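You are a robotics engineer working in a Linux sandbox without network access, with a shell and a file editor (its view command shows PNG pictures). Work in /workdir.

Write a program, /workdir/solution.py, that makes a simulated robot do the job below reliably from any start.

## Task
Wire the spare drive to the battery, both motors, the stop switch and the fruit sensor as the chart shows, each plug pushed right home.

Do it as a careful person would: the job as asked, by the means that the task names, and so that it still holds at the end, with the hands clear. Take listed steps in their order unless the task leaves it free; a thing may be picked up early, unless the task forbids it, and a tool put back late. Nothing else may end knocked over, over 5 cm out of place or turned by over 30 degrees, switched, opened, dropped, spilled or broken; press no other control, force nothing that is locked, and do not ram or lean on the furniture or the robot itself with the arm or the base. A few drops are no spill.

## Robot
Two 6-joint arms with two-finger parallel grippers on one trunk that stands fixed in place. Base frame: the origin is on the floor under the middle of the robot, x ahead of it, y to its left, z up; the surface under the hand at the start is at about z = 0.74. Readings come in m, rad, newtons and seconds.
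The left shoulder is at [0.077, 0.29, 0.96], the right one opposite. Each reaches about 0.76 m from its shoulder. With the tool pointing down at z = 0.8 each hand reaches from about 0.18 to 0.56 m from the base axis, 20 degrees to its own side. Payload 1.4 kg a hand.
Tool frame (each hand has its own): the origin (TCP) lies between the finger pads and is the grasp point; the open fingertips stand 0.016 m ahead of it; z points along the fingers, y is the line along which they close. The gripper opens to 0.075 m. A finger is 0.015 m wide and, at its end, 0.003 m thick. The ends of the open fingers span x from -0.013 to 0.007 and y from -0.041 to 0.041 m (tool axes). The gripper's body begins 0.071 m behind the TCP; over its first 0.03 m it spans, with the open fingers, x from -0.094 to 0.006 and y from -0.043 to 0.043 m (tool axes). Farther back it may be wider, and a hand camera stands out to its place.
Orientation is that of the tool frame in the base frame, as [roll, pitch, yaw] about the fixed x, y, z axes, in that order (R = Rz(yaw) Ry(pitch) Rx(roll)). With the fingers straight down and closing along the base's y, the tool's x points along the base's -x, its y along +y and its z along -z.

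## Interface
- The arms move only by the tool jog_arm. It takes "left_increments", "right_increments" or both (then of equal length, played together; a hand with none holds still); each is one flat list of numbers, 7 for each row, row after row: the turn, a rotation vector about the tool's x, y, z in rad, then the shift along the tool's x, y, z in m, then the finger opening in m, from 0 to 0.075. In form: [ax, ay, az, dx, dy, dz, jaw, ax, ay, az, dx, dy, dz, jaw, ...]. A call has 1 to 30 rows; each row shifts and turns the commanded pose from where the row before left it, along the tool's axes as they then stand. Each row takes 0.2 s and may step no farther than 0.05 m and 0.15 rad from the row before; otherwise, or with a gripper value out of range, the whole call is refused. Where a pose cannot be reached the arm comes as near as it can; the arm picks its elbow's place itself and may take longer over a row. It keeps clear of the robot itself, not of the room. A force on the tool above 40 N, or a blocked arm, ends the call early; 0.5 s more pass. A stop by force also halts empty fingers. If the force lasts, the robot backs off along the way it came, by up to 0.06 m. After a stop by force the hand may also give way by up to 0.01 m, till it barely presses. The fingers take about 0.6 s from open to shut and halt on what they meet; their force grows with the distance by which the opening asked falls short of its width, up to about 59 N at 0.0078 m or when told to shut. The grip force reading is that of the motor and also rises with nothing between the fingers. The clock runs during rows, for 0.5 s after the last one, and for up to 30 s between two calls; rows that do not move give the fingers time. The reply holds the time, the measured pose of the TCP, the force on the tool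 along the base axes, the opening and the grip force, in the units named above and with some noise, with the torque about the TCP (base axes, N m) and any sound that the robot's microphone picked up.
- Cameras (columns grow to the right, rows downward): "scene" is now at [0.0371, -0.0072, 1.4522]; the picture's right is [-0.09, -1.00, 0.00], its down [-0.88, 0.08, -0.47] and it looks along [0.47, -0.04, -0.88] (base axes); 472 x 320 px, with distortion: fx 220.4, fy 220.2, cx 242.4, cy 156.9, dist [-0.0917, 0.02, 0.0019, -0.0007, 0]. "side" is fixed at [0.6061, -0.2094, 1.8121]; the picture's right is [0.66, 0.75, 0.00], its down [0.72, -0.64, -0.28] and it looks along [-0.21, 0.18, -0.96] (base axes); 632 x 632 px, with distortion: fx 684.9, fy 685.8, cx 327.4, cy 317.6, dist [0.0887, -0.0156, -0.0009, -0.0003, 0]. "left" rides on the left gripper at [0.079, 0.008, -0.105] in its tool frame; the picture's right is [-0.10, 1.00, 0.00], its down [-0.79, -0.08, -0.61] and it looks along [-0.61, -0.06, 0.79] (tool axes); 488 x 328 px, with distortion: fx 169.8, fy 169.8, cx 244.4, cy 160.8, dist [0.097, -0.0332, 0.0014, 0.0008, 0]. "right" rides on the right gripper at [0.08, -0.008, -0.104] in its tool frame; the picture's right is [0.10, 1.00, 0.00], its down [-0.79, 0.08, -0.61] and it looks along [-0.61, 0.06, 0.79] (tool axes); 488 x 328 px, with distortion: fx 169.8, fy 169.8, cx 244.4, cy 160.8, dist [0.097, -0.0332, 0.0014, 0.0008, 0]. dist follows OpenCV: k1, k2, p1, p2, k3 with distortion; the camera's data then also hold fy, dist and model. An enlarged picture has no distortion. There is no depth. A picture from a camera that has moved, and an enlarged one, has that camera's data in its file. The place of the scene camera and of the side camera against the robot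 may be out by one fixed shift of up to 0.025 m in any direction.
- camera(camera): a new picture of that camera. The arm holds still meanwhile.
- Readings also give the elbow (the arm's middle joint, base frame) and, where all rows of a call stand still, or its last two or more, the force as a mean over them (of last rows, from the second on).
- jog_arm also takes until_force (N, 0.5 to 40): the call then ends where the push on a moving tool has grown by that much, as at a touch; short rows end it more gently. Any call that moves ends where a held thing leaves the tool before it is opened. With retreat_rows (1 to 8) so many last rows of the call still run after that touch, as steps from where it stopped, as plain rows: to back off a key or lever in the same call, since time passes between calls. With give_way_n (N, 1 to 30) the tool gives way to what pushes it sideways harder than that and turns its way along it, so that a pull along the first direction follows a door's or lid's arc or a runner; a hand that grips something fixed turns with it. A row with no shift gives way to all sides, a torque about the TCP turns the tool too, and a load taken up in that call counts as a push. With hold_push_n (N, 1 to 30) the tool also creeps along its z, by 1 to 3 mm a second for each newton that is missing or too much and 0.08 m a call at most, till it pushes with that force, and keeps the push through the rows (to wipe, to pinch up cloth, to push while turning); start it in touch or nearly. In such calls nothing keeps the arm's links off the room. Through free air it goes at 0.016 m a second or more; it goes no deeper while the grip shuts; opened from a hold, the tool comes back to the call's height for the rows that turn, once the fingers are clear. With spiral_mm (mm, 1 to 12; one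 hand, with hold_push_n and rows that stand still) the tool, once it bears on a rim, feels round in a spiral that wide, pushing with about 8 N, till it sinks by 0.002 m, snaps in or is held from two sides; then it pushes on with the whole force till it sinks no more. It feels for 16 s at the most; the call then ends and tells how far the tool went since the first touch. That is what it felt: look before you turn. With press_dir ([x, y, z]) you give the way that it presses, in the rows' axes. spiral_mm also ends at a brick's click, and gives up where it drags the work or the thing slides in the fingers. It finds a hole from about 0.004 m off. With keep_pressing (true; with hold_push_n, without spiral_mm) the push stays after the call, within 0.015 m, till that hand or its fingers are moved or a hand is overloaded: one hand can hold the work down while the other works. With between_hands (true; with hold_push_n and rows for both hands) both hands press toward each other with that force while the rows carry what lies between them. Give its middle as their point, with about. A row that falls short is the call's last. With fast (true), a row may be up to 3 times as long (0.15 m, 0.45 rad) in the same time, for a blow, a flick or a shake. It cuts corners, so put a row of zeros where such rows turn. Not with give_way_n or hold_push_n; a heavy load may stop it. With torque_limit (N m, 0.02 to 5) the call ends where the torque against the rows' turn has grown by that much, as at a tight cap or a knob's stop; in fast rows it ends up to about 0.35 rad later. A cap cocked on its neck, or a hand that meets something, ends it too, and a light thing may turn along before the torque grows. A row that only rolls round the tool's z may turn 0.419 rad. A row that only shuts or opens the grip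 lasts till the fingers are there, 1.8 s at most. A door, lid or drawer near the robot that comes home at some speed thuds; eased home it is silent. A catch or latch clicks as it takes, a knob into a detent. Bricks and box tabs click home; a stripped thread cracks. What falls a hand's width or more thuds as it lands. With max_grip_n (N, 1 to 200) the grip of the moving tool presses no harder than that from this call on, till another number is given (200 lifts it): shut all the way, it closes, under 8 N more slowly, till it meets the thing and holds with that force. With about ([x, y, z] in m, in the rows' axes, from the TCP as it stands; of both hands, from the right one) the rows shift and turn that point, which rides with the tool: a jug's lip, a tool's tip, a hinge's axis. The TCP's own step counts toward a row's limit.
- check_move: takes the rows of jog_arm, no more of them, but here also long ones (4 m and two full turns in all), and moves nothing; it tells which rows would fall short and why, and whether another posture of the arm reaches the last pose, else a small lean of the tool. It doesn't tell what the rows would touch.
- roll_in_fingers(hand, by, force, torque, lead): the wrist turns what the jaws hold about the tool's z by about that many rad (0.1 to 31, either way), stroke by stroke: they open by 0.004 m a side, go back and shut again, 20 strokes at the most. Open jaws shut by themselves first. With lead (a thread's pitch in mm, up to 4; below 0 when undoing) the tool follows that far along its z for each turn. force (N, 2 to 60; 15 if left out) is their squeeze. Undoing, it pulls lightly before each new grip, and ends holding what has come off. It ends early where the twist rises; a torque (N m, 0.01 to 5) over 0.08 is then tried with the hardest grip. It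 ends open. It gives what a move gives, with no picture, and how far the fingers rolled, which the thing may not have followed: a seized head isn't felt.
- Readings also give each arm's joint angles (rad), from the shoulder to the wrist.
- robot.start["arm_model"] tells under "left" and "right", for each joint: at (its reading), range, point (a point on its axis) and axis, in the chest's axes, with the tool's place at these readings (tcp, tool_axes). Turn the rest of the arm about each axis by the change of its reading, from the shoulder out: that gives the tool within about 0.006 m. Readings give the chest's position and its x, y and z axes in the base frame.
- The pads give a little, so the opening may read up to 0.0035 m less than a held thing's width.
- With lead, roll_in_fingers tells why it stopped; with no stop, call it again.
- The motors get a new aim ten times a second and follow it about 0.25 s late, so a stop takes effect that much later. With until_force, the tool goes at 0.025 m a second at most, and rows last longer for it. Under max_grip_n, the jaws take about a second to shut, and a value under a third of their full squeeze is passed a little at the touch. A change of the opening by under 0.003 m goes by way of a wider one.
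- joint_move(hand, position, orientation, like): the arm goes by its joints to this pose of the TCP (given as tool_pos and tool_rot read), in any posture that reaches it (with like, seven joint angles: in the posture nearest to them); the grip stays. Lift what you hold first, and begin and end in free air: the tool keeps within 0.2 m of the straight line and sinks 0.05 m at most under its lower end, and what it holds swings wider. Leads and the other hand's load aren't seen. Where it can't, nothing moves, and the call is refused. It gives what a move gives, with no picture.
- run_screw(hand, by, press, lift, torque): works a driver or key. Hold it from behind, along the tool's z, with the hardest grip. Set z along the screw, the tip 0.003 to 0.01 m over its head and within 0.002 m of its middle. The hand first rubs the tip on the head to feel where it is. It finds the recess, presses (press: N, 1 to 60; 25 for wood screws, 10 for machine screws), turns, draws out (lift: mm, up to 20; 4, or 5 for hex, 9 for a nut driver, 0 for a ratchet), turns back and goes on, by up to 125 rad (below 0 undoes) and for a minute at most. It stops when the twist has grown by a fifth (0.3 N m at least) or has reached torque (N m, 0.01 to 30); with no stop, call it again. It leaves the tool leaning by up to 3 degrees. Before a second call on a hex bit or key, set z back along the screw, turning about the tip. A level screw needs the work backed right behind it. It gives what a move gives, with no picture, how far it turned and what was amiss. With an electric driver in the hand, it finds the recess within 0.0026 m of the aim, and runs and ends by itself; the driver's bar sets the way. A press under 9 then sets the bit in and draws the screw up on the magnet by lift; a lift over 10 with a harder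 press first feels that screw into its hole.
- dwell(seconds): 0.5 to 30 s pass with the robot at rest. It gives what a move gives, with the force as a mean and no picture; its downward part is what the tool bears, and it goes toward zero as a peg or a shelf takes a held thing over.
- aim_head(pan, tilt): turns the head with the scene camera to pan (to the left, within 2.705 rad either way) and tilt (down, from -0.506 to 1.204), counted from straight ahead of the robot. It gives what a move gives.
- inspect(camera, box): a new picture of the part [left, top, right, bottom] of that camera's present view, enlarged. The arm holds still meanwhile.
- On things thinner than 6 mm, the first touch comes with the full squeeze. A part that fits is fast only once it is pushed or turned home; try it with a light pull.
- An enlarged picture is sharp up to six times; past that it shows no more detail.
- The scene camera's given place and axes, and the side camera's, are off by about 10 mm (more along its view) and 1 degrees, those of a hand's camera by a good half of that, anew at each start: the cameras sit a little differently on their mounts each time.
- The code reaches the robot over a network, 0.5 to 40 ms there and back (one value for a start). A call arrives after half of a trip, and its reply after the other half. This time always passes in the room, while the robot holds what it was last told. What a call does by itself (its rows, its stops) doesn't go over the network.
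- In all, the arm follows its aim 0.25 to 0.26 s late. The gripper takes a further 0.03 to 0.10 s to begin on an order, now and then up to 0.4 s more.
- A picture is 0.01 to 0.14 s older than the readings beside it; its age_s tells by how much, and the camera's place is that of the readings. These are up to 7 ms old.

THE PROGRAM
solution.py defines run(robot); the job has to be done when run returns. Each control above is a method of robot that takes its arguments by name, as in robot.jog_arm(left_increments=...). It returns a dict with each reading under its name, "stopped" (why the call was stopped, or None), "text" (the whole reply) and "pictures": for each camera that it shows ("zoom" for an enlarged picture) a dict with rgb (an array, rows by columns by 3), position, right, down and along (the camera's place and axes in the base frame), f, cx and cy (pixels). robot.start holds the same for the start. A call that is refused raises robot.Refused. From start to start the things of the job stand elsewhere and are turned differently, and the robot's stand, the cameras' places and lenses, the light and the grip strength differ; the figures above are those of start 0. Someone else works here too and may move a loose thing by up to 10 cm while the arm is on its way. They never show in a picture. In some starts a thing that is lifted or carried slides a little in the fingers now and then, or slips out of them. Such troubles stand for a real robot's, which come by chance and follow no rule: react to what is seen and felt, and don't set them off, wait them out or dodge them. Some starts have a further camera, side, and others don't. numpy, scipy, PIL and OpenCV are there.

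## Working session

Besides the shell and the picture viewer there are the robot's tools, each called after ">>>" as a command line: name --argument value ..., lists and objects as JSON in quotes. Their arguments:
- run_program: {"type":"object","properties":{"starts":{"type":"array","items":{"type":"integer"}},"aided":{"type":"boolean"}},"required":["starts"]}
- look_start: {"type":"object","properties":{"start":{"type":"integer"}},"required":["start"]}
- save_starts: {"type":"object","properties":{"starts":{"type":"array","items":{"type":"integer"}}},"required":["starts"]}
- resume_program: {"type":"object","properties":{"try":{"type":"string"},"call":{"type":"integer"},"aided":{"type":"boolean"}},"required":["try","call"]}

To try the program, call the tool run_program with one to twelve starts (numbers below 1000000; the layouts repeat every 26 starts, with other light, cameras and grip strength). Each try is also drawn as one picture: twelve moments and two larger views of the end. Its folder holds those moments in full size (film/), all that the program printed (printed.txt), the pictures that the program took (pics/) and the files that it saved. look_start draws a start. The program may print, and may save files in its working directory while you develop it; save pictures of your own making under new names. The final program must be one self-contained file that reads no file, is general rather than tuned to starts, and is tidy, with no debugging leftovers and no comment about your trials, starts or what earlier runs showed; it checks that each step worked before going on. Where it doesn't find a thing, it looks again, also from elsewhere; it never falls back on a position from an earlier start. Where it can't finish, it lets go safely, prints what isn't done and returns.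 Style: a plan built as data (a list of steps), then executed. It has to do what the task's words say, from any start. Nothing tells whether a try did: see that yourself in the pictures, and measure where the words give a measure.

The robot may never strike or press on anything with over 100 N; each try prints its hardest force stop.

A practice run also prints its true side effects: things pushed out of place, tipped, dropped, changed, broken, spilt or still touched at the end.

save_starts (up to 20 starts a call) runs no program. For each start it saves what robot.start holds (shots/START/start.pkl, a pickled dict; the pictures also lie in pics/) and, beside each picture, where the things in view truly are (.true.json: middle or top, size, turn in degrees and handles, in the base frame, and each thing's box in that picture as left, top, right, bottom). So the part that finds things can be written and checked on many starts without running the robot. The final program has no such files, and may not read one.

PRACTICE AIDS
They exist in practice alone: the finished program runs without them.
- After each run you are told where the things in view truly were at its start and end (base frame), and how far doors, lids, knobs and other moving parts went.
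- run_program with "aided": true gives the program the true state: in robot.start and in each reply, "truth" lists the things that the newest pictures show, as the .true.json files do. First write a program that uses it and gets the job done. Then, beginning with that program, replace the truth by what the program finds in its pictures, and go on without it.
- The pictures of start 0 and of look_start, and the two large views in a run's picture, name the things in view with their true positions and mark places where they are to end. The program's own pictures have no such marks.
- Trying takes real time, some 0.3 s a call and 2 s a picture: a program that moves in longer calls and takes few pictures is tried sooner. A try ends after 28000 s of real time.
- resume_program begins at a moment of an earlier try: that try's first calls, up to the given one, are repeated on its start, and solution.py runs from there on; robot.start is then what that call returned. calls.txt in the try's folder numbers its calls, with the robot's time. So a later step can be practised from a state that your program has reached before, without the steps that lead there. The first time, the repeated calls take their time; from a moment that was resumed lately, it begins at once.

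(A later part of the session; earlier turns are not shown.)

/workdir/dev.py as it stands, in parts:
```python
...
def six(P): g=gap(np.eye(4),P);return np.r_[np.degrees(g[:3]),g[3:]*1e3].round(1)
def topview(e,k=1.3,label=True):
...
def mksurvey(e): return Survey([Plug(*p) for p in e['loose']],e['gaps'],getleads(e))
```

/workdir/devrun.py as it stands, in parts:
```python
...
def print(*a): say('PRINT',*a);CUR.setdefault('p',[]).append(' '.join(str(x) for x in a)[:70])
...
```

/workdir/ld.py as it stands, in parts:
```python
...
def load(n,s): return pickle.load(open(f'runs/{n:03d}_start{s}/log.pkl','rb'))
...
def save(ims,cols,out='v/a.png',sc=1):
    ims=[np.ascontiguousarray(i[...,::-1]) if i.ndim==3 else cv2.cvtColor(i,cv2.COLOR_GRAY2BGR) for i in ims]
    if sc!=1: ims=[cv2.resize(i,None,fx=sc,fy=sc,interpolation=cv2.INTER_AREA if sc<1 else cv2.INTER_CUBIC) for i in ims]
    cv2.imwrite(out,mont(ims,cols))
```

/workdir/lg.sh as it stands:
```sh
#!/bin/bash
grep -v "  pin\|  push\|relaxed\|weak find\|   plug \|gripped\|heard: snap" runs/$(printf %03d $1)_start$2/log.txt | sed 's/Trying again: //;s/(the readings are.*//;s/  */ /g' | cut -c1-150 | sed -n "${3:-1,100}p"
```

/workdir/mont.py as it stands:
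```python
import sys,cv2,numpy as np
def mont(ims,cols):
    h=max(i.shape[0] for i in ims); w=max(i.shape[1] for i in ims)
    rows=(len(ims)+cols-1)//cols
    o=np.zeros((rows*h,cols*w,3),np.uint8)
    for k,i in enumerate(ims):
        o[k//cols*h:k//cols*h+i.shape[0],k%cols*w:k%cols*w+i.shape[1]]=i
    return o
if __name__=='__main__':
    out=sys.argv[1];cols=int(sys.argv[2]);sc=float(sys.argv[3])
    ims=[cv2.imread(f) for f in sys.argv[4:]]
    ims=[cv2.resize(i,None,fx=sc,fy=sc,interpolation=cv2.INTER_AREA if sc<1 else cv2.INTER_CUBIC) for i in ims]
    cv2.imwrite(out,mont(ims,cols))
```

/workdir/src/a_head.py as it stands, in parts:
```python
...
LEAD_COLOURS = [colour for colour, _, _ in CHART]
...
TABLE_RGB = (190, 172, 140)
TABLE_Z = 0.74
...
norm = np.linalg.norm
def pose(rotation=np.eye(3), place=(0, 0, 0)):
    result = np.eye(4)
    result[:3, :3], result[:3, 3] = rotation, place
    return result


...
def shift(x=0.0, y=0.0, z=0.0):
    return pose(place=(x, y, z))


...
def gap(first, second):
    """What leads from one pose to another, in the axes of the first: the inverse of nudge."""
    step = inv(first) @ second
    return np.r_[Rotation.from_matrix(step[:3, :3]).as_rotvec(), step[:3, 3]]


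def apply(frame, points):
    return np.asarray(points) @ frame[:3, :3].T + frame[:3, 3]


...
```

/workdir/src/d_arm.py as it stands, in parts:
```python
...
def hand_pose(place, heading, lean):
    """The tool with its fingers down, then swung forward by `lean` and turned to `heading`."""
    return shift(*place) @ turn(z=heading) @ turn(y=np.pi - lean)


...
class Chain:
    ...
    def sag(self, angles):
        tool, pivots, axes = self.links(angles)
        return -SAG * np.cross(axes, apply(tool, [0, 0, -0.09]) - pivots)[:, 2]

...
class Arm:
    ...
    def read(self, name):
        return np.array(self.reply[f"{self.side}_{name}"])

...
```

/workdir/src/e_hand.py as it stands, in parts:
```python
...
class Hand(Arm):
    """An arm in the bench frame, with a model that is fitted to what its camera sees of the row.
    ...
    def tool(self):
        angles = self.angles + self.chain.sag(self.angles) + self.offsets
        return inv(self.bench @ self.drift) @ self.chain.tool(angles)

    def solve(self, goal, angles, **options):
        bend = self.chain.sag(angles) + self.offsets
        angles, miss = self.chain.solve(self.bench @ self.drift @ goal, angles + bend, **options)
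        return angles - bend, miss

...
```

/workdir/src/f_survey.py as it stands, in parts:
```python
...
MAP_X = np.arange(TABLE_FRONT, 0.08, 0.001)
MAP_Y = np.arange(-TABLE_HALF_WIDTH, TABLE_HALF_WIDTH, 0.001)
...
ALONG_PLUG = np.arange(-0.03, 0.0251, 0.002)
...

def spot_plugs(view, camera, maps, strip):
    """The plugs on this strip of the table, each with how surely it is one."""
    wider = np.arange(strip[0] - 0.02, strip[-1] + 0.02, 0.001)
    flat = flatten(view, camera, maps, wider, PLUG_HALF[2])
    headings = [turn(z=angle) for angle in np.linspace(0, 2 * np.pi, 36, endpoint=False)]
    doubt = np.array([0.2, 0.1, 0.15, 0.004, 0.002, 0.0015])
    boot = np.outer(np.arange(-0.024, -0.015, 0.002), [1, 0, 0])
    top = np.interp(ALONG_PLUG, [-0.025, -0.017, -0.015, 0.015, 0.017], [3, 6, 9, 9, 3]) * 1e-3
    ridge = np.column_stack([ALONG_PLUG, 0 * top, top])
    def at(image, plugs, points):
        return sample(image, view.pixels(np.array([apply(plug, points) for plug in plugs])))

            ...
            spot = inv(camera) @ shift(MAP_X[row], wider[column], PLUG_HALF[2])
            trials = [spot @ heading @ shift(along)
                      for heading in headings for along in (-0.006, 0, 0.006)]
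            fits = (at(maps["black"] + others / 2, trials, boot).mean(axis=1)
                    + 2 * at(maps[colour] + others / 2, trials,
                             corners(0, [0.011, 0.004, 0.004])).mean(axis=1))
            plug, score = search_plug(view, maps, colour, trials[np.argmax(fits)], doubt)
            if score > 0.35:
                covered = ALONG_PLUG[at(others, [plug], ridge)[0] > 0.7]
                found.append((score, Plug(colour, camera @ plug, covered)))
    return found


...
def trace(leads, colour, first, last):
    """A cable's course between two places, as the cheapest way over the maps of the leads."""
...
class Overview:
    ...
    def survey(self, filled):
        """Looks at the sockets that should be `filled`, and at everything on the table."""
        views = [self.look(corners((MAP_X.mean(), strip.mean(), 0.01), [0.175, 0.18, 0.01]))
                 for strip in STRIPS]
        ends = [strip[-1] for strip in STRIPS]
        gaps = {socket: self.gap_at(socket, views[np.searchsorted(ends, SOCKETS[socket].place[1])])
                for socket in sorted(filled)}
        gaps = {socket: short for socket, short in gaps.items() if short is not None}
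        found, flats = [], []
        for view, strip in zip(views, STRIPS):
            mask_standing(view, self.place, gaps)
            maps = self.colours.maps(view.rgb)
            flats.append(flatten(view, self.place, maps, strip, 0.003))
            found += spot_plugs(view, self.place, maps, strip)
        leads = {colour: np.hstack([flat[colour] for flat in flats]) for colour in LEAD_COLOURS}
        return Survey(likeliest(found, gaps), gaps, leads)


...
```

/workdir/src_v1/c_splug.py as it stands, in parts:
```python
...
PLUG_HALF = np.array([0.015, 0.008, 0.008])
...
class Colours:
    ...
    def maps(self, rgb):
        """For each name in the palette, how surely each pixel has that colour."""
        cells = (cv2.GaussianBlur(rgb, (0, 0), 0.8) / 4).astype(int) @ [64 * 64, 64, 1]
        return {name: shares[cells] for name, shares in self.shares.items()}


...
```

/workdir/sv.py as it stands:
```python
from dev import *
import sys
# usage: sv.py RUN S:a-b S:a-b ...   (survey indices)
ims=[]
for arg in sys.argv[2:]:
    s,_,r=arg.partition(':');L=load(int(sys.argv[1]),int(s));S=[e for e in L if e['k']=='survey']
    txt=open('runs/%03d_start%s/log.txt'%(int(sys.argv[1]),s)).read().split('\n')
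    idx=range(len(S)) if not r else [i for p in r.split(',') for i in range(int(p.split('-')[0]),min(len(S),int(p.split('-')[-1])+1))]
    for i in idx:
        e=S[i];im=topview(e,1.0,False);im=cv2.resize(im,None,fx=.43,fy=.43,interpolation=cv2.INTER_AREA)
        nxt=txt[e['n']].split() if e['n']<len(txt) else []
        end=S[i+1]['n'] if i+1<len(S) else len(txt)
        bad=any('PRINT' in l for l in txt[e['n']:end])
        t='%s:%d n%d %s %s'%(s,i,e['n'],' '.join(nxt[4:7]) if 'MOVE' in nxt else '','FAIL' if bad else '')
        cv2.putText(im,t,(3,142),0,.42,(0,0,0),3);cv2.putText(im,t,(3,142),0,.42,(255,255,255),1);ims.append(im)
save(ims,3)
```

```bash
cd /workdir && cat src/c_row.py src/c_splug.py
```

```text
# ---------------------------------------------------------------- finding the row of units

def unit_boxes():
    """Low and high corners of the units, followed by those of what stands on them."""
    low = [(0, u.y - u.width / 2, 0) for u in UNITS]
    high = [(u.depth, u.y + u.width / 2, u.height) for u in UNITS]
    low += [(u.top[0], u.y - u.top[1], u.height) for u in UNITS]
    high += [(u.depth, u.y + u.top[1], u.top[2]) for u in UNITS]
    return np.array(low), np.array(high)


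def colour_spots():
    """Points on the units' fronts and on the table round them, with their usual log colour."""
    spots = []
    for unit in UNITS:
        across = unit.y + np.linspace(-1, 1, int(unit.width / 0.009)) * (unit.width / 2 - 0.004)
        spots += [((0, y, z), unit.rgb) for y in across for z in (0.005, 0.016, 0.03, 0.05, 0.069)]
        spots += [((x, y, 0), TABLE_RGB) for y in across for x in (-0.006, -0.02)]
        spots += [((x, unit.y + side * (unit.width / 2 + 0.012), 0), TABLE_RGB)
                  for side in (-1, 1) for x in (-0.006, 0, 0.006)]
    places, colours = zip(*spots)
    return np.array(places), np.log(np.array(colours) + 20.0)


def rounded_edges():
    """Points on the axes of the units' upright and lower edges, their two faces, and the unit."""
    edges = []
    for index, unit in enumerate(UNITS):
        low, size = BOX_LOW[index], BOX_HIGH[index] - BOX_LOW[index]
        for axis, sides in product(range(3), product((0, 1), repeat=2)):
            others = [k for k in range(3) if k != axis]
            if axis != 2 and sides[1] == 1:
                continue
            faces = np.eye(3)[others] * (2 * np.array(sides)[:, None] - 1)
            for along in np.arange(0.006, size[axis] - 0.005, 0.005):
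                place = low - UNIT_ROUNDING * faces.sum(axis=0)
                place[others] += size[others] * sides
                place[axis] += along
                edges.append((place, *faces, index))
    return [np.array(column) for column in zip(*edges)]


BOX_LOW, BOX_HIGH = unit_boxes()
SPOT_PLACES, SPOT_COLOURS = colour_spots()
EDGE_PLACES, EDGE_FACE_A, EDGE_FACE_B, EDGE_UNIT = rounded_edges()


def match_colours(view, camera, doubt):
    """Rough camera pose: the one within `doubt` (bench axes) at which the row's colours fit."""
    image = cv2.GaussianBlur(np.log(view.rgb + 20), (0, 0), 1.5)
    eye = camera[:3, 3]

    def costs_of(trials):
        turns = Rotation.from_rotvec(trials[:, :3] * doubt[:3]).as_matrix() @ camera[:3, :3]
        pixels = view.pixels((SPOT_PLACES - eye - (trials[:, 3:] * doubt[3:])[:, None]) @ turns)
        seen = view.shows(pixels)
        count = seen.sum(axis=1)
        errors = (sample(image, pixels) - SPOT_COLOURS) * seen[..., None]
        errors -= errors.sum(axis=1, keepdims=True) / np.maximum(count, 1)[:, None, None]
        costs = (np.minimum(norm(errors, axis=-1), 0.8) * seen).sum(axis=1)
        return (costs + 0.8 * 20) / (count + 20) + 0.002 * (trials ** 2).sum(axis=1)

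    six = minimise(costs_of, 1000) * doubt
    return pose(turn(*six[:3])[:3, :3] @ camera[:3, :3], eye + six[3:])


def find_socket(view, camera, name, reach):
    """The ray (camera frame) to a socket's rim, sought within `reach` of its place, or None."""
    unit, place = SOCKETS[name]
    cell = 0.0002
    half, small = int((0.0055 + reach) / cell), int(0.0055 / cell)
    steps = np.arange(-half, half + 1) * cell
    front = place + np.stack(np.broadcast_arrays(0, steps[None], steps[:, None]), axis=-1)
    pixels = view.pixels(apply(inv(camera), front))
    if not view.shows(pixels[half, half], margin=0.004 * view.f / norm(place - camera[:3, 3])):
        return None
    radius = np.hypot(*np.meshgrid(*[np.arange(-small, small + 1) * cell] * 2))
    pattern = np.select([radius < HOLE_RADIUS, radius < RIM_RADIUS], [45, 150], np.mean(unit.rgb))
    blur = 0.7 / norm(pixels[[half, half + 1], [half + 1, half]] - pixels[half, half], axis=1)
    pattern = cv2.GaussianBlur(pattern.astype(np.float32), (0, 0), blur[0], sigmaY=blur[1])
    scores = cv2.matchTemplate(sample(view.rgb.mean(axis=2), pixels), pattern, cv2.TM_CCOEFF_NORMED)
    _, score, _, (column, row) = cv2.minMaxLoc(scores)
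    if score < 0.6 or not 0 < min(column, row) <= max(column, row) < len(scores) - 1:
        return None
    y = column + peak_offset(*scores[row, column - 1:column + 2]) + small - half
    z = row + peak_offset(*scores[row - 1:row + 2, column]) + small - half
    found = apply(inv(camera), place + [0, y * cell, z * cell])
    return found / found[2]


def sight_sockets(view, camera, names, reach):
    rays = {name: find_socket(view, camera, name, reach) for name in names}
    rays = {name: ray for name, ray in rays.items() if ray is not None}
    points = np.array([SOCKETS[name].place for name in rays for _ in "uv"]).reshape(-1, 3)
    offsets = np.array([ray[:2] for ray in rays.values()]).ravel()
    weights = np.full(len(offsets), view.f / 0.25)
    return Sightings(points, np.tile(np.eye(2), (len(rays), 1)), offsets, weights), set(rays)


def sight_outlines(view, camera, reach):
    """Measures those edges of the units that stand out against the table or the background."""
    eye = camera[:3, 3]
    sight = EDGE_PLACES - eye
    tangents = np.cross(EDGE_FACE_A, EDGE_FACE_B)
    outward = unit_length(np.cross(tangents, sight))
    outward *= np.sign((outward * (EDGE_FACE_A + EDGE_FACE_B)).sum(axis=1))[:, None]
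    points = EDGE_PLACES + UNIT_ROUNDING * outward
    on_outline = (sight * EDGE_FACE_A).sum(axis=1) * (sight * EDGE_FACE_B).sum(axis=1) < 0
    ends = [(corner[:, None] - eye) / (points - eye) for corner in (BOX_LOW - 1e-3, BOX_HIGH + 1e-3)]
    crossed = np.minimum(*ends).max(axis=-1) < np.maximum(*ends).min(axis=-1)
    crossed[EDGE_UNIT, np.arange(len(points))] = False
    keep = on_outline & ~crossed.any(axis=0)
    return view.sight_edges(inv(camera), points[keep], tangents[keep], reach / norm(eye[[0, 2]]))


def locate_camera(views, camera, prior, doubt, names, reaches):
    """Camera pose from the sockets `names` and the units' edges, and the sockets that fit it."""
    for socket_reach, edge_reach in reaches:
        parts = [sight_sockets(view, camera, names, socket_reach)[0] for view in views]
        if edge_reach:
            parts += [sight_outlines(view, camera, edge_reach) for view in views]
        seen = Sightings(*map(np.concatenate, zip(*parts)))
        camera = fit_pose(camera, lambda trial: seen.misfit(inv(trial)), prior, doubt,
                          outlier=socket_reach / 0.001)
    return camera, set().union(*[sight_sockets(view, camera, names, 0.001)[1] for view in views])


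WIDE_SEARCH = [(0.010, 0), (0.006, 0.004), (0.003, 0.0025), (0.002, 0.0015)]
NEAR_SEARCH = [(0.005, 0), (0.003, 0.002), (0.002, 0.0015)]


# ---------------------------------------------------------------- finding plugs

PLUG_HALF = np.array([0.015, 0.008, 0.008])
PLUG_ROUNDING = 0.0028
PIN_TIP = 0.025
BOOT_RINGS = [(-0.015, 0.005), (-0.025, 0.003)]  # the black cone behind the body: x, radius

# How things look, matt and with a sheen, where the table looks like TABLE_RGB.
PALETTE = {
    "red": [(200, 35, 30), (218, 79, 70)],
    "blue": [(30, 85, 195), (74, 118, 209)],
    "yellow": [(240, 190, 15), (255, 220, 72)],
    "white": [(256, 255, 252)],
    "green": [(25, 145, 65), (75, 171, 97)],
    "black": [(60, 58, 58)],
    "table": [TABLE_RGB],
}


class Colours:
    """Tells the colours of the palette apart in one camera, whose tint is read off the table."""

    def __init__(self, view, camera):
        spots = np.stack(np.meshgrid(np.arange(-0.22, -0.03, 0.004), np.arange(-0.4, 0.4, 0.004),
                                     [0.0]), axis=-1)[:, :, 0]
        pixels = view.pixels(apply(inv(camera), spots))
        self.tint = np.median(sample(view.rgb, pixels)[view.shows(pixels)], axis=0) / TABLE_RGB
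        cube = self.features(np.array(list(product(range(2, 256, 4), repeat=3)), np.float32))
        distances = []
        for name, looks in PALETTE.items():
            shades = np.geomspace(0.4 if name == "white" else 0.3, 1.25, 9)[:, None, None]
            looks = self.features(np.minimum(shades * looks * self.tint, 255).reshape(-1, 3))
            distances.append(cdist(cube, looks, "sqeuclidean").min(axis=1))
        self.shares = dict(zip(PALETTE, softmax(-np.array(distances, np.float32) / 0.01, axis=0)))

    @staticmethod
    def features(rgb):
        return np.log(rgb + 25) @ [[0.25, 0.71, 0.41], [0.25, -0.71, 0.41], [0.25, 0, -0.82]]

    def maps(self, rgb):
        """For each name in the palette, how surely each pixel has that colour."""
        cells = (cv2.GaussianBlur(rgb, (0, 0), 0.8) / 4).astype(int) @ [64 * 64, 64, 1]
        return {name: shares[cells] for name, shares in self.shares.items()}


def other_leads(maps, colour):
    return sum(maps[name] for name in LEAD_COLOURS if name != colour)


def outline(points, eye, rounding):
    """Points along the outline of the rounded hull of `points`, their tangents and normals."""
    sight = unit_length(points.mean(axis=0) - eye)
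    plane = np.linalg.svd(sight[None])[2][1:]
    flat = (points - eye) @ plane.T / ((points - eye) @ sight)[:, None]
    hull = points[cv2.convexHull(flat.astype(np.float32), returnPoints=False).ravel()]
    sides = np.roll(hull, -1, axis=0) - hull
    outward = unit_length(np.cross(sides, hull - eye))
    outward *= np.sign((outward * (hull - points.mean(axis=0))).sum(axis=1))[:, None]
    places, normals = [], []
    for first, side, normal, before in zip(hull, sides, outward, np.roll(outward, 1, axis=0)):
        count = int(norm(np.cross(side, sight)) / 0.001) + 1
        places += [first + side * (step + 0.5) / count for step in range(count)]
        normals += [normal] * count
        if rounding:
            places.append(first)
            normals.append(unit_length(normal + before))
    places = places + rounding * np.array(normals)
    return places, unit_length(np.cross(normals, places - eye)), np.array(normals)


def plug_outlines(eye):
    """What `eye` sees of the outlines of a plug's body and of its boot."""
    angles = np.linspace(0, 2 * np.pi, 20, endpoint=False)
    rings = np.array([(x, r * np.cos(a), r * np.sin(a)) for x, r in BOOT_RINGS for a in angles])
    body = outline(corners(np.zeros(3), PLUG_HALF - PLUG_ROUNDING), eye, PLUG_ROUNDING)
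    boot = outline(rings, eye, 0)
    along = np.arange(-0.04, -0.0149, 0.001)
    radii = np.interp(along, *np.transpose(BOOT_RINGS[::-1])) + 0.0005
    off_axis = np.cross(unit_length(body[0] - eye)[:, None], np.outer(along, [1, 0, 0]) - eye)
    clear = (norm(off_axis, axis=-1) > radii).all(axis=1)
    rays = boot[0] - eye
    at_back = eye + rays * (-PLUG_HALF[0] - eye[0]) / rays[:, :1]
    hidden = (eye[0] > -PLUG_HALF[0]) & (abs(at_back[:, 1:]) < PLUG_HALF[1:]).all(axis=1)
    in_sight = ~hidden & (boot[0][:, 0] > -0.023)
    return [part[clear] for part in body], [part[in_sight] for part in boot]


def search_plug(view, maps, colour, to_camera, doubt):
    """The pose within `doubt` at which a plug's shape covers its colour best, and how well.

    Other leads may lie over the plug, so their colours count half in the search.
    """
    (body, _, outward), (boot, _, off_boot) = plug_outlines(inv(to_camera)[:3, 3])

    def rate(trials, hidden):
        terms = [(body - 0.001 * outward, maps[colour] + hidden, 0.5),
                 (body * [0.7, 0.4, 0.4], maps[colour] + hidden, 0.2),
                 (body + 0.001 * outward, maps[colour], -0.5),
                 (boot - 0.001 * off_boot, maps["black"] + hidden, 0.3),
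                 (boot + 0.001 * off_boot, maps["black"], -0.2)]
        turns = to_camera[:3, :3] @ Rotation.from_rotvec(trials[:, :3] * doubt[:3]).as_matrix()
        places = apply(to_camera, trials[:, 3:] * doubt[3:])[:, None]
        return sum(weight * sample(image, view.pixels(points @ turns.transpose(0, 2, 1) + places))
                   .mean(axis=1) for points, image, weight in terms if len(points))

    hidden = other_leads(maps, colour) / 2
    best = minimise(lambda trials: 0.004 * (trials ** 2).sum(axis=1) - rate(trials, hidden), 400)
    return to_camera @ nudge(best * doubt), rate(best[None], 0)[0]


def fit_plug(view, to_camera, prior, doubt):
    """The plug's pose in the camera's frame from its edges, and the share of them that fit."""
    for reach in (0.0015, 0.001, 0.0006):
        points, tangents, _ = map(np.concatenate, zip(*plug_outlines(inv(to_camera)[:3, 3])))
        seen = view.sight_edges(to_camera, points, tangents, reach / norm(to_camera[:3, 3]))
        seen = seen._replace(weights=seen.weights / 2)
        to_camera = fit_pose(to_camera, seen.misfit, prior, doubt, outlier=reach / 0.0006)
    return to_camera, np.sum((abs(seen.misfit(to_camera)) < 1) & (seen.weights > 0)) / len(points)


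def find_plug(view, colours, colour, guess, doubt):
    """The pose of a plug of this colour within `doubt` of `guess` (camera frame), or None."""
    found, score = search_plug(view, colours.maps(view.rgb), colour, guess, doubt)
    if score < 0.4:
        return None
    found, share = fit_plug(view, found, guess, doubt)
    return found if share > 0.45 else None
```

View /workdir/start0/pics/000_side.png

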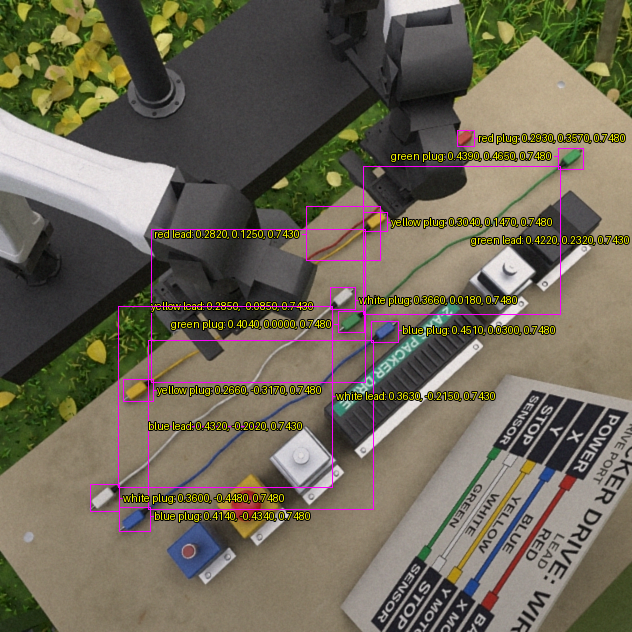

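```bash
cd /workdir && cat ld.py t24.py t23.py | head -120; ls runs | tail -30; python sv.py 21 0:0 1:0 2:0 3:0 4:0 5:0 6:0 7:0
```

```text
import pickle,glob,cv2,numpy as np
from mont import mont
def load(n,s): return pickle.load(open(f'runs/{n:03d}_start{s}/log.pkl','rb'))
def starts(n): return sorted(int(d.split('start')[1]) for d in glob.glob(f'runs/{n:03d}_start*'))
def save(ims,cols,out='v/a.png',sc=1):
    ims=[np.ascontiguousarray(i[...,::-1]) if i.ndim==3 else cv2.cvtColor(i,cv2.COLOR_GRAY2BGR) for i in ims]
    if sc!=1: ims=[cv2.resize(i,None,fx=sc,fy=sc,interpolation=cv2.INTER_AREA if sc<1 else cv2.INTER_CUBIC) for i in ims]
    cv2.imwrite(out,mont(ims,cols))
from dev import *
import collections
ims=[]
COL=dict(red=(255,0,0),blue=(0,0,255),yellow=(255,255,0),white=(255,255,255),green=(0,255,0))
for s,i in ((1,0),(1,5),(3,0),(6,0),(6,3),(7,0),(4,0),(2,2)):
    e=[e for e in load(21,s) if e['k']=='survey'][i];S=mksurvey(e);k=1.3;im=topview(e,k,False);out=[]
    for c in LEAD_COLOURS:
        P=[p for p in S.loose if p.colour==c]
        if len(P)<2: continue
        t=time.time();co=trace(S.leads,c,*[apply(p.pose,[-.027,0,0]) for p in P]);t=time.time()-t
        for p,u in zip(co.points,co.under):
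            q=(int((0.6-p[1])*1000*k),int((0.06-p[0])*1000*k))
            if u: cv2.circle(im,q,4,COL[c],1)
        out.append('%s(%d):%s'%(c[0],len(co.points),{str(a)[0]:b for a,b in collections.Counter(co.under).items() if a}))
    print(s,i,*out,'%.2f'%t);ims.append(im[90:400,200:1450])
save(ims,2,sc=.63)
from dev import *
st=pickle.load(open('shots/0/start.pkl','rb'))
class RB: start=st
h=Hand(RB,'left');print(h.chain.low,h.chain.high)
import dev;dev.CLEAR_OF_TRUNK=0
for bx in (0.48,0.57):
  h.bench=shift(bx,0,TABLE_Z)
  for z,pit in ((0.25,0),(0.25,30),(0.35,30),(0.5,30),(0.5,50),(0.5,70)):
    out=[]
    for y in (0.6,0.45,0.3,0.15,0.0,-0.15,-0.3):
        ok=[a for a in range(-180,180,10) if h.reaches(shift(-.13,y,z)@turn(z=np.radians(a))@turn(y=-np.radians(pit))@PLAIN.tool)]
        out.append('%.2f:%s'%(y,(min(ok),max(ok),len(ok)) if ok else '-'))
    print(bx,z,pit,' '.join(out))
T=shift(-.13,0.3,.5)@turn(y=-np.radians(50))@PLAIN.tool
q,m=h.solve(T,h.chain.rest);print(q,h.chain.links(q)[1])
006_start17
006_start3
006_start5
007_start0
008_start0
009_start0
009_start12
009_start3
009_start5
010_start0
011_start0
012_start0
013_start0
014_start0
015_start0
016_start0
017_start0
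018_start0
019_start0
019_start3
019_start7
020_start0
021_start0
021_start1
021_start2
021_start3
021_start4
021_start5
021_start6
021_start7
```

View /workdir/v/a.png

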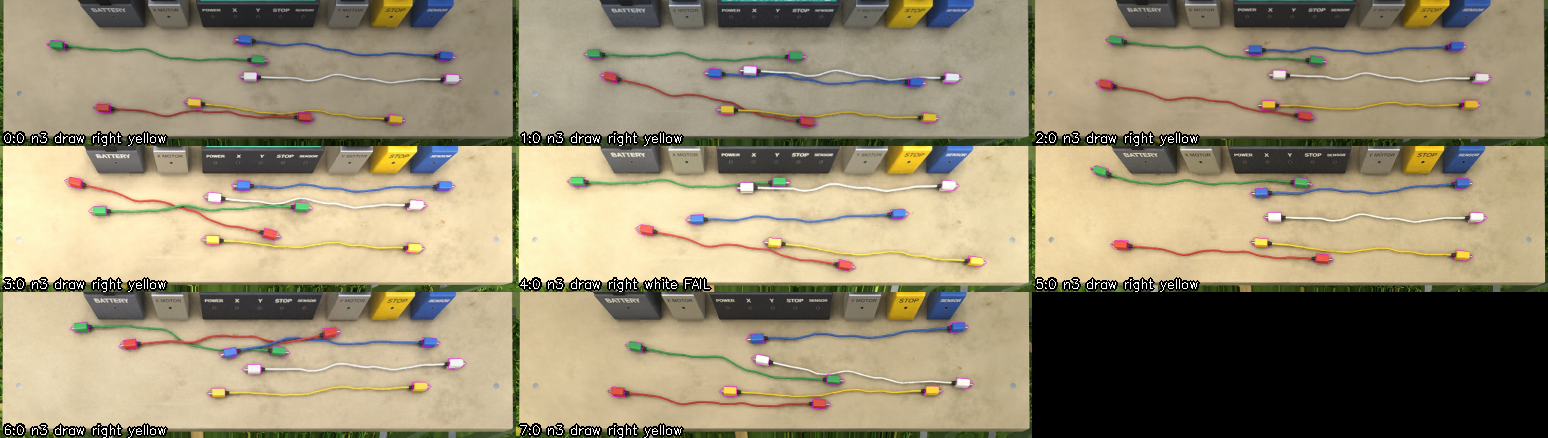

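```bash
cd /workdir && cat > t25.py <<'E'
from dev import *
ims=[]
for s in (1,3,6,0):
    e=[e for e in load(21,s) if e['k']=='survey'][0];S=mksurvey(e);im=topview(e,2.0,False)
    P=[p for p in S.loose if p.colour=='white'];c=np.mean([p.pose[:3,3] for p in P],axis=0)
    r,q=int((0.06-c[0])*2000),int((0.6-c[1])*2000);a=im[r-60:r+60,q-330:q+330]
    W=S.leads['white'][::-1,::-1];r,q=int((MAP_X[-1]-c[0])*1000),int((MAP_Y[-1]-c[1])*1000)
    b=cv2.resize((W[r-30:r+30,q-165:q+165]*255).astype(np.uint8),None,fx=2,fy=2,interpolation=0)
    ims+=[a,b];print(s,e['tint']*TABLE_RGB, a[:,330][np.argmax(a[:,330,2])-6:][:13:2].tolist())
save(ims,2)
E
python t25.py
```

```text
1 [162.7158 155.2705 135.75  ] [[153, 149, 134], [170, 170, 161], [202, 205, 203], [224, 228, 232], [214, 217, 221], [170, 171, 171], [132, 132, 127]]
3 [241.895  218.4238 175.8486] [[241, 233, 215], [253, 254, 247], [254, 255, 250], [254, 254, 253], [205, 200, 187], [183, 169, 145], [192, 171, 143]]
6 [211.7021 192.79   160.8037] [[208, 194, 172], [227, 219, 205], [248, 246, 238], [249, 249, 246], [242, 239, 234], [189, 182, 171], [164, 153, 137]]
0 [158.0327 146.6523 125.3438] [[147, 139, 122], [148, 141, 130], [193, 190, 185], [220, 218, 217], [212, 211, 211], [175, 174, 171], [139, 135, 126]]
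```

View /workdir/v/a.png

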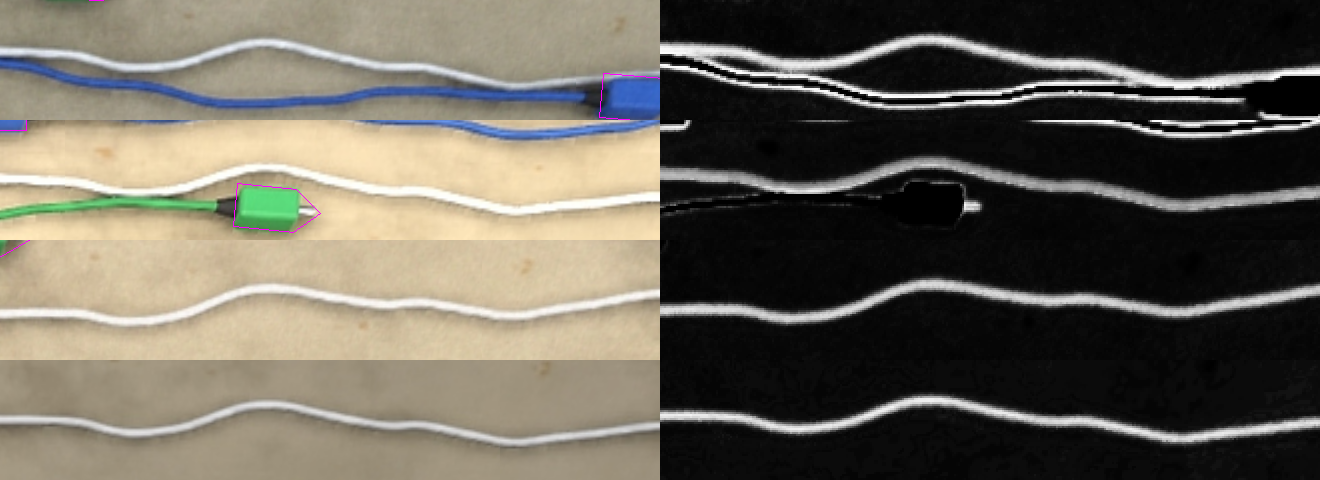

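```bash
cd /workdir && python - <<'E'
import re
p='src/f_survey.py';s=open(p).read()
s=s.replace('''        leads = {colour: np.hstack([flat[colour] for flat in flats]) for colour in LEAD_COLOURS}
''','''        leads = {name: cleaned(np.hstack([flat[name] for flat in flats])) for name in LEAD_COLOURS}
''')
s=s.replace('''def spot_plugs(''','''def cleaned(shares):
    """A lead's map without the thin fringes in which other colours blend to its own."""
    opened = cv2.morphologyEx(shares.astype(np.float32), cv2.MORPH_OPEN, np.ones((3, 3)))
    return np.clip(3 * opened - 0.7, 0, 1)


def spot_plugs(''')
s=s.replace('''                covered = ALONG_PLUG[at(others, [plug], ridge)[0] > 0.7]
''','''                pin = (ALONG_PLUG > PLUG_HALF[0]) * at(maps["white"], [plug], ridge)[0]
                covered = ALONG_PLUG[at(others, [plug], ridge)[0] - pin > 0.7]
''')
open(p,'w').write(s)
E
cat > t24.py <<'E'
from dev import *
import collections
ims=[]
COL=dict(red=(255,0,0),blue=(0,0,255),yellow=(255,255,0),white=(255,255,255),green=(0,255,0))
for s,i in ((0,0),(1,0),(1,5),(2,0),(3,0),(6,0),(6,3),(7,0),(4,0),(2,2),(5,0),(7,6)):
    e=[e for e in load(21,s) if e['k']=='survey'][i];S=mksurvey(e);k=1.3;im=topview(e,k,False);out=[]
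    L={c:cleaned(v) for c,v in S.leads.items()}
    for c in LEAD_COLOURS:
        P=[p for p in S.loose if p.colour==c]
        if len(P)<2: continue
        co=trace(L,c,*[apply(p.pose,[-.027,0,0]) for p in P])
        for p,u in zip(co.points,co.under):
            q=(int((0.6-p[1])*1000*k),int((0.06-p[0])*1000*k))
            if u: cv2.circle(im,q,4,COL[c],1)
        out.append('%s(%d):%s'%(c[0],len(co.points),{str(a)[0]:b for a,b in collections.Counter(co.under).items() if a}))
    print(s,i,*out);ims.append(im[90:400,200:1450])
save(ims,2,sc=.63)
E
python t24.py
cat > t26.py <<'E'
from dev import *
st=pickle.load(open('shots/0/start.pkl','rb'))
class RB: start=st
h=Hand(RB,'left');print(h.chain.low,h.chain.high,h.chain.pivots[0])
h.bench=shift(0,0,TABLE_Z)
for lean in (60,75,90):
 for bx in (0.29,0.36,0.43,0.5):
    out=[]
    for y in np.arange(0.7,-0.35,-0.1):
        hd=np.arctan2(y-h.chain.pivots[0,1],bx-h.chain.pivots[0,0])
        T=hand_pose((bx,y,0.55),hd,np.radians(lean));q,m=h.solve(T,h.chain.rest,turn_weight=0.03)
        g=gap(T,h.chain.tool(q+h.chain.sag(q)));out.append('%4.1f:%3.0f/%2.0f/%.1f'%(y,norm(g[3:])*1e3,np.degrees(norm(g[:3])),q[2]))
    print(lean,bx,' '.join(out))
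E
python t26.py
```

```text
0 0 r(207):{} b(207):{'w': 3} y(208):{} w(209):{} g(208):{}
1 0 r(201):{'y': 10} b(207):{'w': 15} y(208):{} w(209):{} g(208):{}
1 5 r(196):{'y': 6} b(208):{'w': 6} y(206):{} w(203):{'g': 3} g(192):{'w': 3}
2 0 r(207):{} b(209):{'w': 6} y(234):{'w': 3} w(209):{} g(207):{}
3 0 r(203):{'g': 5} b(210):{'w': 3} y(208):{} w(208):{} g(209):{}
6 0 r(206):{'b': 8} b(209):{'w': 13, 'r': 10} y(208):{} w(209):{} g(208):{'b': 30, 'r': 15}
6 3 r(194):{'y': 2, 'b': 16, 'w': 1} b(202):{'w': 2, 'r': 11} y(205):{'r': 5} w(186):{'g': 4} g(190):{'r': 3}
7 0 r(209):{} b(208):{} y(207):{} w(206):{} g(205):{}
4 0 r(206):{} b(209):{'w': 7} y(207):{} w(207):{} g(210):{'w': 17}
2 2 r(206):{} b(209):{'w': 5} y(235):{'w': 3} w(209):{} g(207):{}
5 0 r(208):{} b(209):{} y(207):{} w(208):{} g(207):{}
7 6 y(203):{'g': 16} w(209):{'b': 2}
[-2.5831 -1.5359  0.0349 -1.5359  0.0349 -2.0595] [3.0194 2.0595 3.0543 1.5359 3.1067 2.0595] [0.0601 0.2999 0.919 ]
60 0.29  0.7:737/ 8/0.2  0.6:739/ 0/0.3  0.5:740/ 0/0.8  0.4:740/ 0/0.9  0.3:740/ 0/0.9  0.2:740/ 0/0.9  0.1:740/ 0/0.8  0.0:739/ 0/0.3 -0.1:737/ 8/0.2 -0.2:734/18/0.2 -0.3:722/31/0.5
60 0.36  0.7:736/12/0.2  0.6:738/ 4/0.2  0.5:739/ 0/0.5  0.4:739/ 0/0.7  0.3:740/ 0/0.8  0.2:739/ 0/0.7  0.1:739/ 0/0.5  0.0:738/ 4/0.2 -0.1:736/12/0.2 -0.2:733/23/0.2 -0.3:718/36/0.5
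60 0.43  0.7:735/17/0.2  0.6:737/ 9/0.2  0.5:738/ 4/0.2  0.4:739/ 0/0.3  0.3:739/ 0/0.4  0.2:739/ 0/0.3  0.1:738/ 4/0.2  0.0:737/ 9/0.2 -0.1:735/17/0.2 -0.2:730/29/0.3 -0.3:716/46/0.6
60 0.5  0.7:733/25/0.2  0.6:735/16/0.2  0.5:737/10/0.2  0.4:737/ 7/0.2  0.3:738/ 5/0.2  0.2:737/ 7/0.2  0.1:737/10/0.2  0.0:735/16/0.2 -0.1:733/25/0.2 -0.2:718/35/0.5 -0.3:703/47/0.5
75 0.29  0.7:737/ 1/0.9  0.6:738/ 0/1.2  0.5:739/ 0/1.3  0.4:739/ 0/1.4  0.3:739/ 0/1.4  0.2:739/ 0/1.4  0.1:739/ 0/1.3  0.0:738/ 1/1.2 -0.1:737/ 1/0.9 -0.2:735/ 3/0.2 -0.3:731/19/0.2
75 0.36  0.7:736/ 1/0.6  0.6:737/ 1/1.1  0.5:738/ 0/1.3  0.4:738/ 0/1.3  0.3:739/ 0/1.3  0.2:738/ 0/1.3  0.1:738/ 0/1.3  0.0:737/ 1/1.1 -0.1:736/ 1/0.6 -0.2:734/ 8/0.2 -0.3:723/23/0.5
75 0.43  0.7:735/ 3/0.2  0.6:737/ 1/0.8  0.5:737/ 1/1.1  0.4:738/ 1/1.2  0.3:738/ 0/1.2  0.2:738/ 1/1.2  0.1:737/ 1/1.1  0.0:737/ 1/0.8 -0.1:735/ 3/0.2 -0.2:732/15/0.2 -0.3:715/29/0.5
75 0.5  0.7:734/10/0.2  0.6:736/ 1/0.2  0.5:736/ 1/0.8  0.4:737/ 1/1.0  0.3:737/ 1/1.0  0.2:737/ 1/1.0  0.1:736/ 1/0.8  0.0:736/ 1/0.2 -0.1:734/10/0.2 -0.2:726/23/0.4 -0.3:706/35/0.5
90 0.29  0.7:736/ 1/1.4  0.6:737/ 1/1.7  0.5:738/ 0/1.7  0.4:738/ 0/1.8  0.3:738/ 0/1.7  0.2:738/ 0/1.8  0.1:738/ 0/1.7  0.0:737/ 1/1.7 -0.1:736/ 1/1.4 -0.2:734/ 1/1.1 -0.3:732/ 4/0.2
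90 0.36  0.7:735/ 1/1.3  0.6:736/ 1/1.6  0.5:737/ 1/1.7  0.4:738/ 0/1.7  0.3:738/ 0/1.7  0.2:738/ 0/1.7  0.1:737/ 1/1.7  0.0:736/ 1/1.6 -0.1:735/ 1/1.3 -0.2:734/ 1/0.8 -0.3:731/12/0.2
90 0.43  0.7:734/ 1/1.1  0.6:736/ 1/1.4  0.5:736/ 1/1.6  0.4:737/ 1/1.6  0.3:737/ 1/1.7  0.2:737/ 1/1.6  0.1:736/ 1/1.6  0.0:736/ 1/1.4 -0.1:734/ 1/1.1 -0.2:733/ 0/0.2 -0.3:720/19/0.5
90 0.5  0.7:734/ 1/0.7  0.6:735/ 1/1.2  0.5:735/ 1/1.4  0.4:736/ 1/1.5  0.3:736/ 1/1.5  0.2:736/ 1/1.5  0.1:735/ 1/1.4  0.0:735/ 1/1.2 -0.1:734/ 1/0.7 -0.2:731/10/0.2 -0.3:712/21/0.1
```

View /workdir/v/a.png

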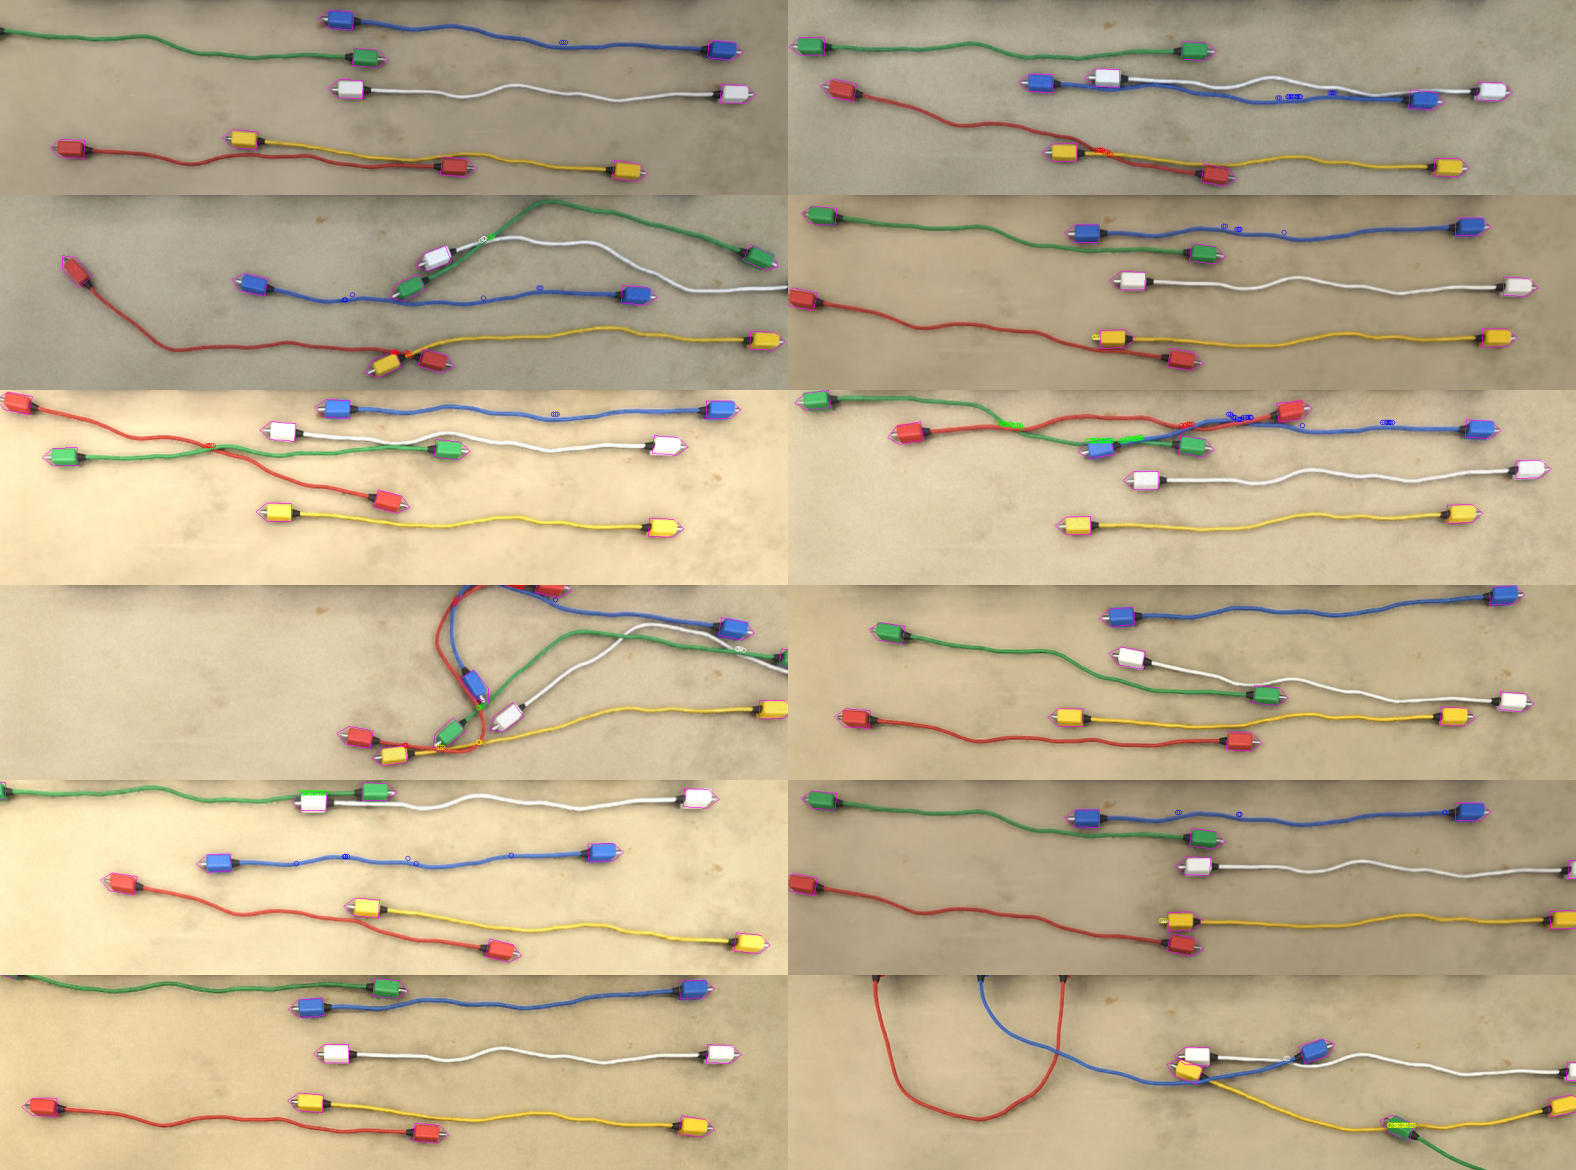

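```bash
cd /workdir && cat > t25.py <<'E'
from dev import *
ims=[]
for s,i,c,k in ((2,0,'yellow',1),(6,0,'red',0)):
    e=[e for e in load(21,s) if e['k']=='survey'][i];S=mksurvey(e);im=topview(e,4.0,False)
    P=sorted([p for p in S.loose if p.colour==c],key=lambda p:p.pose[1,3]);p=P[k].pose[:3,3];print(six(P[k].pose))
    r,q=int((0.06-p[0])*4000),int((0.6-p[1])*4000);ims.append(im[r-100:r+140,q-(250 if k else 600):q+(450 if k else 100)])
save(ims,2)
E
python t25.py; ./lg.sh 21 2 1,25
```

```text
[  -0.5    6.4  -87.5 -185.1   49.7    8.3]
[  -7.6   -7.7  -83.3  -35.1 -166.6    8. ]
0 cal left 7 [ 0. -0.3 0.5 4.3 0.5 -1.5 0. -0.2 0. ] [-3.3 2. 0.2] [ 0.0026 -0.0197 0.0065 -0.0021]
1 cal right 9 [ 0. -0.7 0.6 0.5 -0.1 -1.4 -0. 0.2 -0.1] [-0.3 1.4 -3.3] [-0.0014 -0.0053 0.0032 -0.0041]
2 survey t=90 cpu=13 [] 10 
3 MOVE call 89 draw right yellow [ 4 3 -90 -184 -417 8] cov [22] grasp 0.0 -> Y port [ -90 -180 -500]
8 survey t=117 cpu=14 [] 10 
9 MOVE call 107 draw right white [ 0 -6 -92 -121 -442 8] cov [] grasp 0.0 -> STOP port [ -90 -120 -520]
15 survey t=146 cpu=15 [] 10 
16 MOVE call 127 draw right green [ 6 -12 -97 -81 -60 8] cov [18 20 22] grasp 2.8 -> SENSOR port [ -90 -80 -480]
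21 survey t=178 cpu=16 [] 10 
22 MOVE call 147 insert left red [ -8 1 79 -137 427 8] cov [] grasp 0.0 -> battery [ 90 -160 460]
38 survey t=227 cpu=18 [-0.8] 9 
39 MOVE call 190 insert left red [ 0 -4 -101 -210 -35 8] cov [18 20 22] grasp 4.7 -> POWER port [ -90 -200 20]
43 PRINT the fingers did not shut on the red plug alone.
47 survey t=259 cpu=19 [-0.8] {'POWER port'} 9 
48 MOVE call 210 insert left red [ 0 -3 -91 -192 -45 8] cov [18 20 22] grasp 4.7 -> POWER port [ -90 -200 0]
52 PRINT the fingers did not shut on the red plug alone.
56 survey t=290 cpu=20 [-0.8] {'POWER port'} 9 
57 MOVE call 229 insert left red [ -8 4 -92 -174 -54 8] cov [] grasp 2.2 -> POWER port [ -90 -180 0]
64 TEXT stopped in row 4 (left hand): the held thing left the tool; the commanded pose is now the measured one
65 PRINT stopped in row 4 (left hand): the held thing left the tool; the commanded pose is now the measured one.
69 survey t=322 cpu=21 [-0.8] {'POWER port'} 9 
70 MOVE call 250 insert left red [ -2 -8 -98 -178 -60 8] cov [18 20 22] grasp 0.0 -> POWER port [ -90 -200 -20]
77 TEXT stopped in row 4 (left hand): the force on the tool passed its limit at 40 N 
78 PRINT stopped in row 4 (left hand): the force on the tool passed its limit at 40 N 
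82 survey t=370 cpu=23 [-0.7] {'POWER port'} 8 MISSING
```

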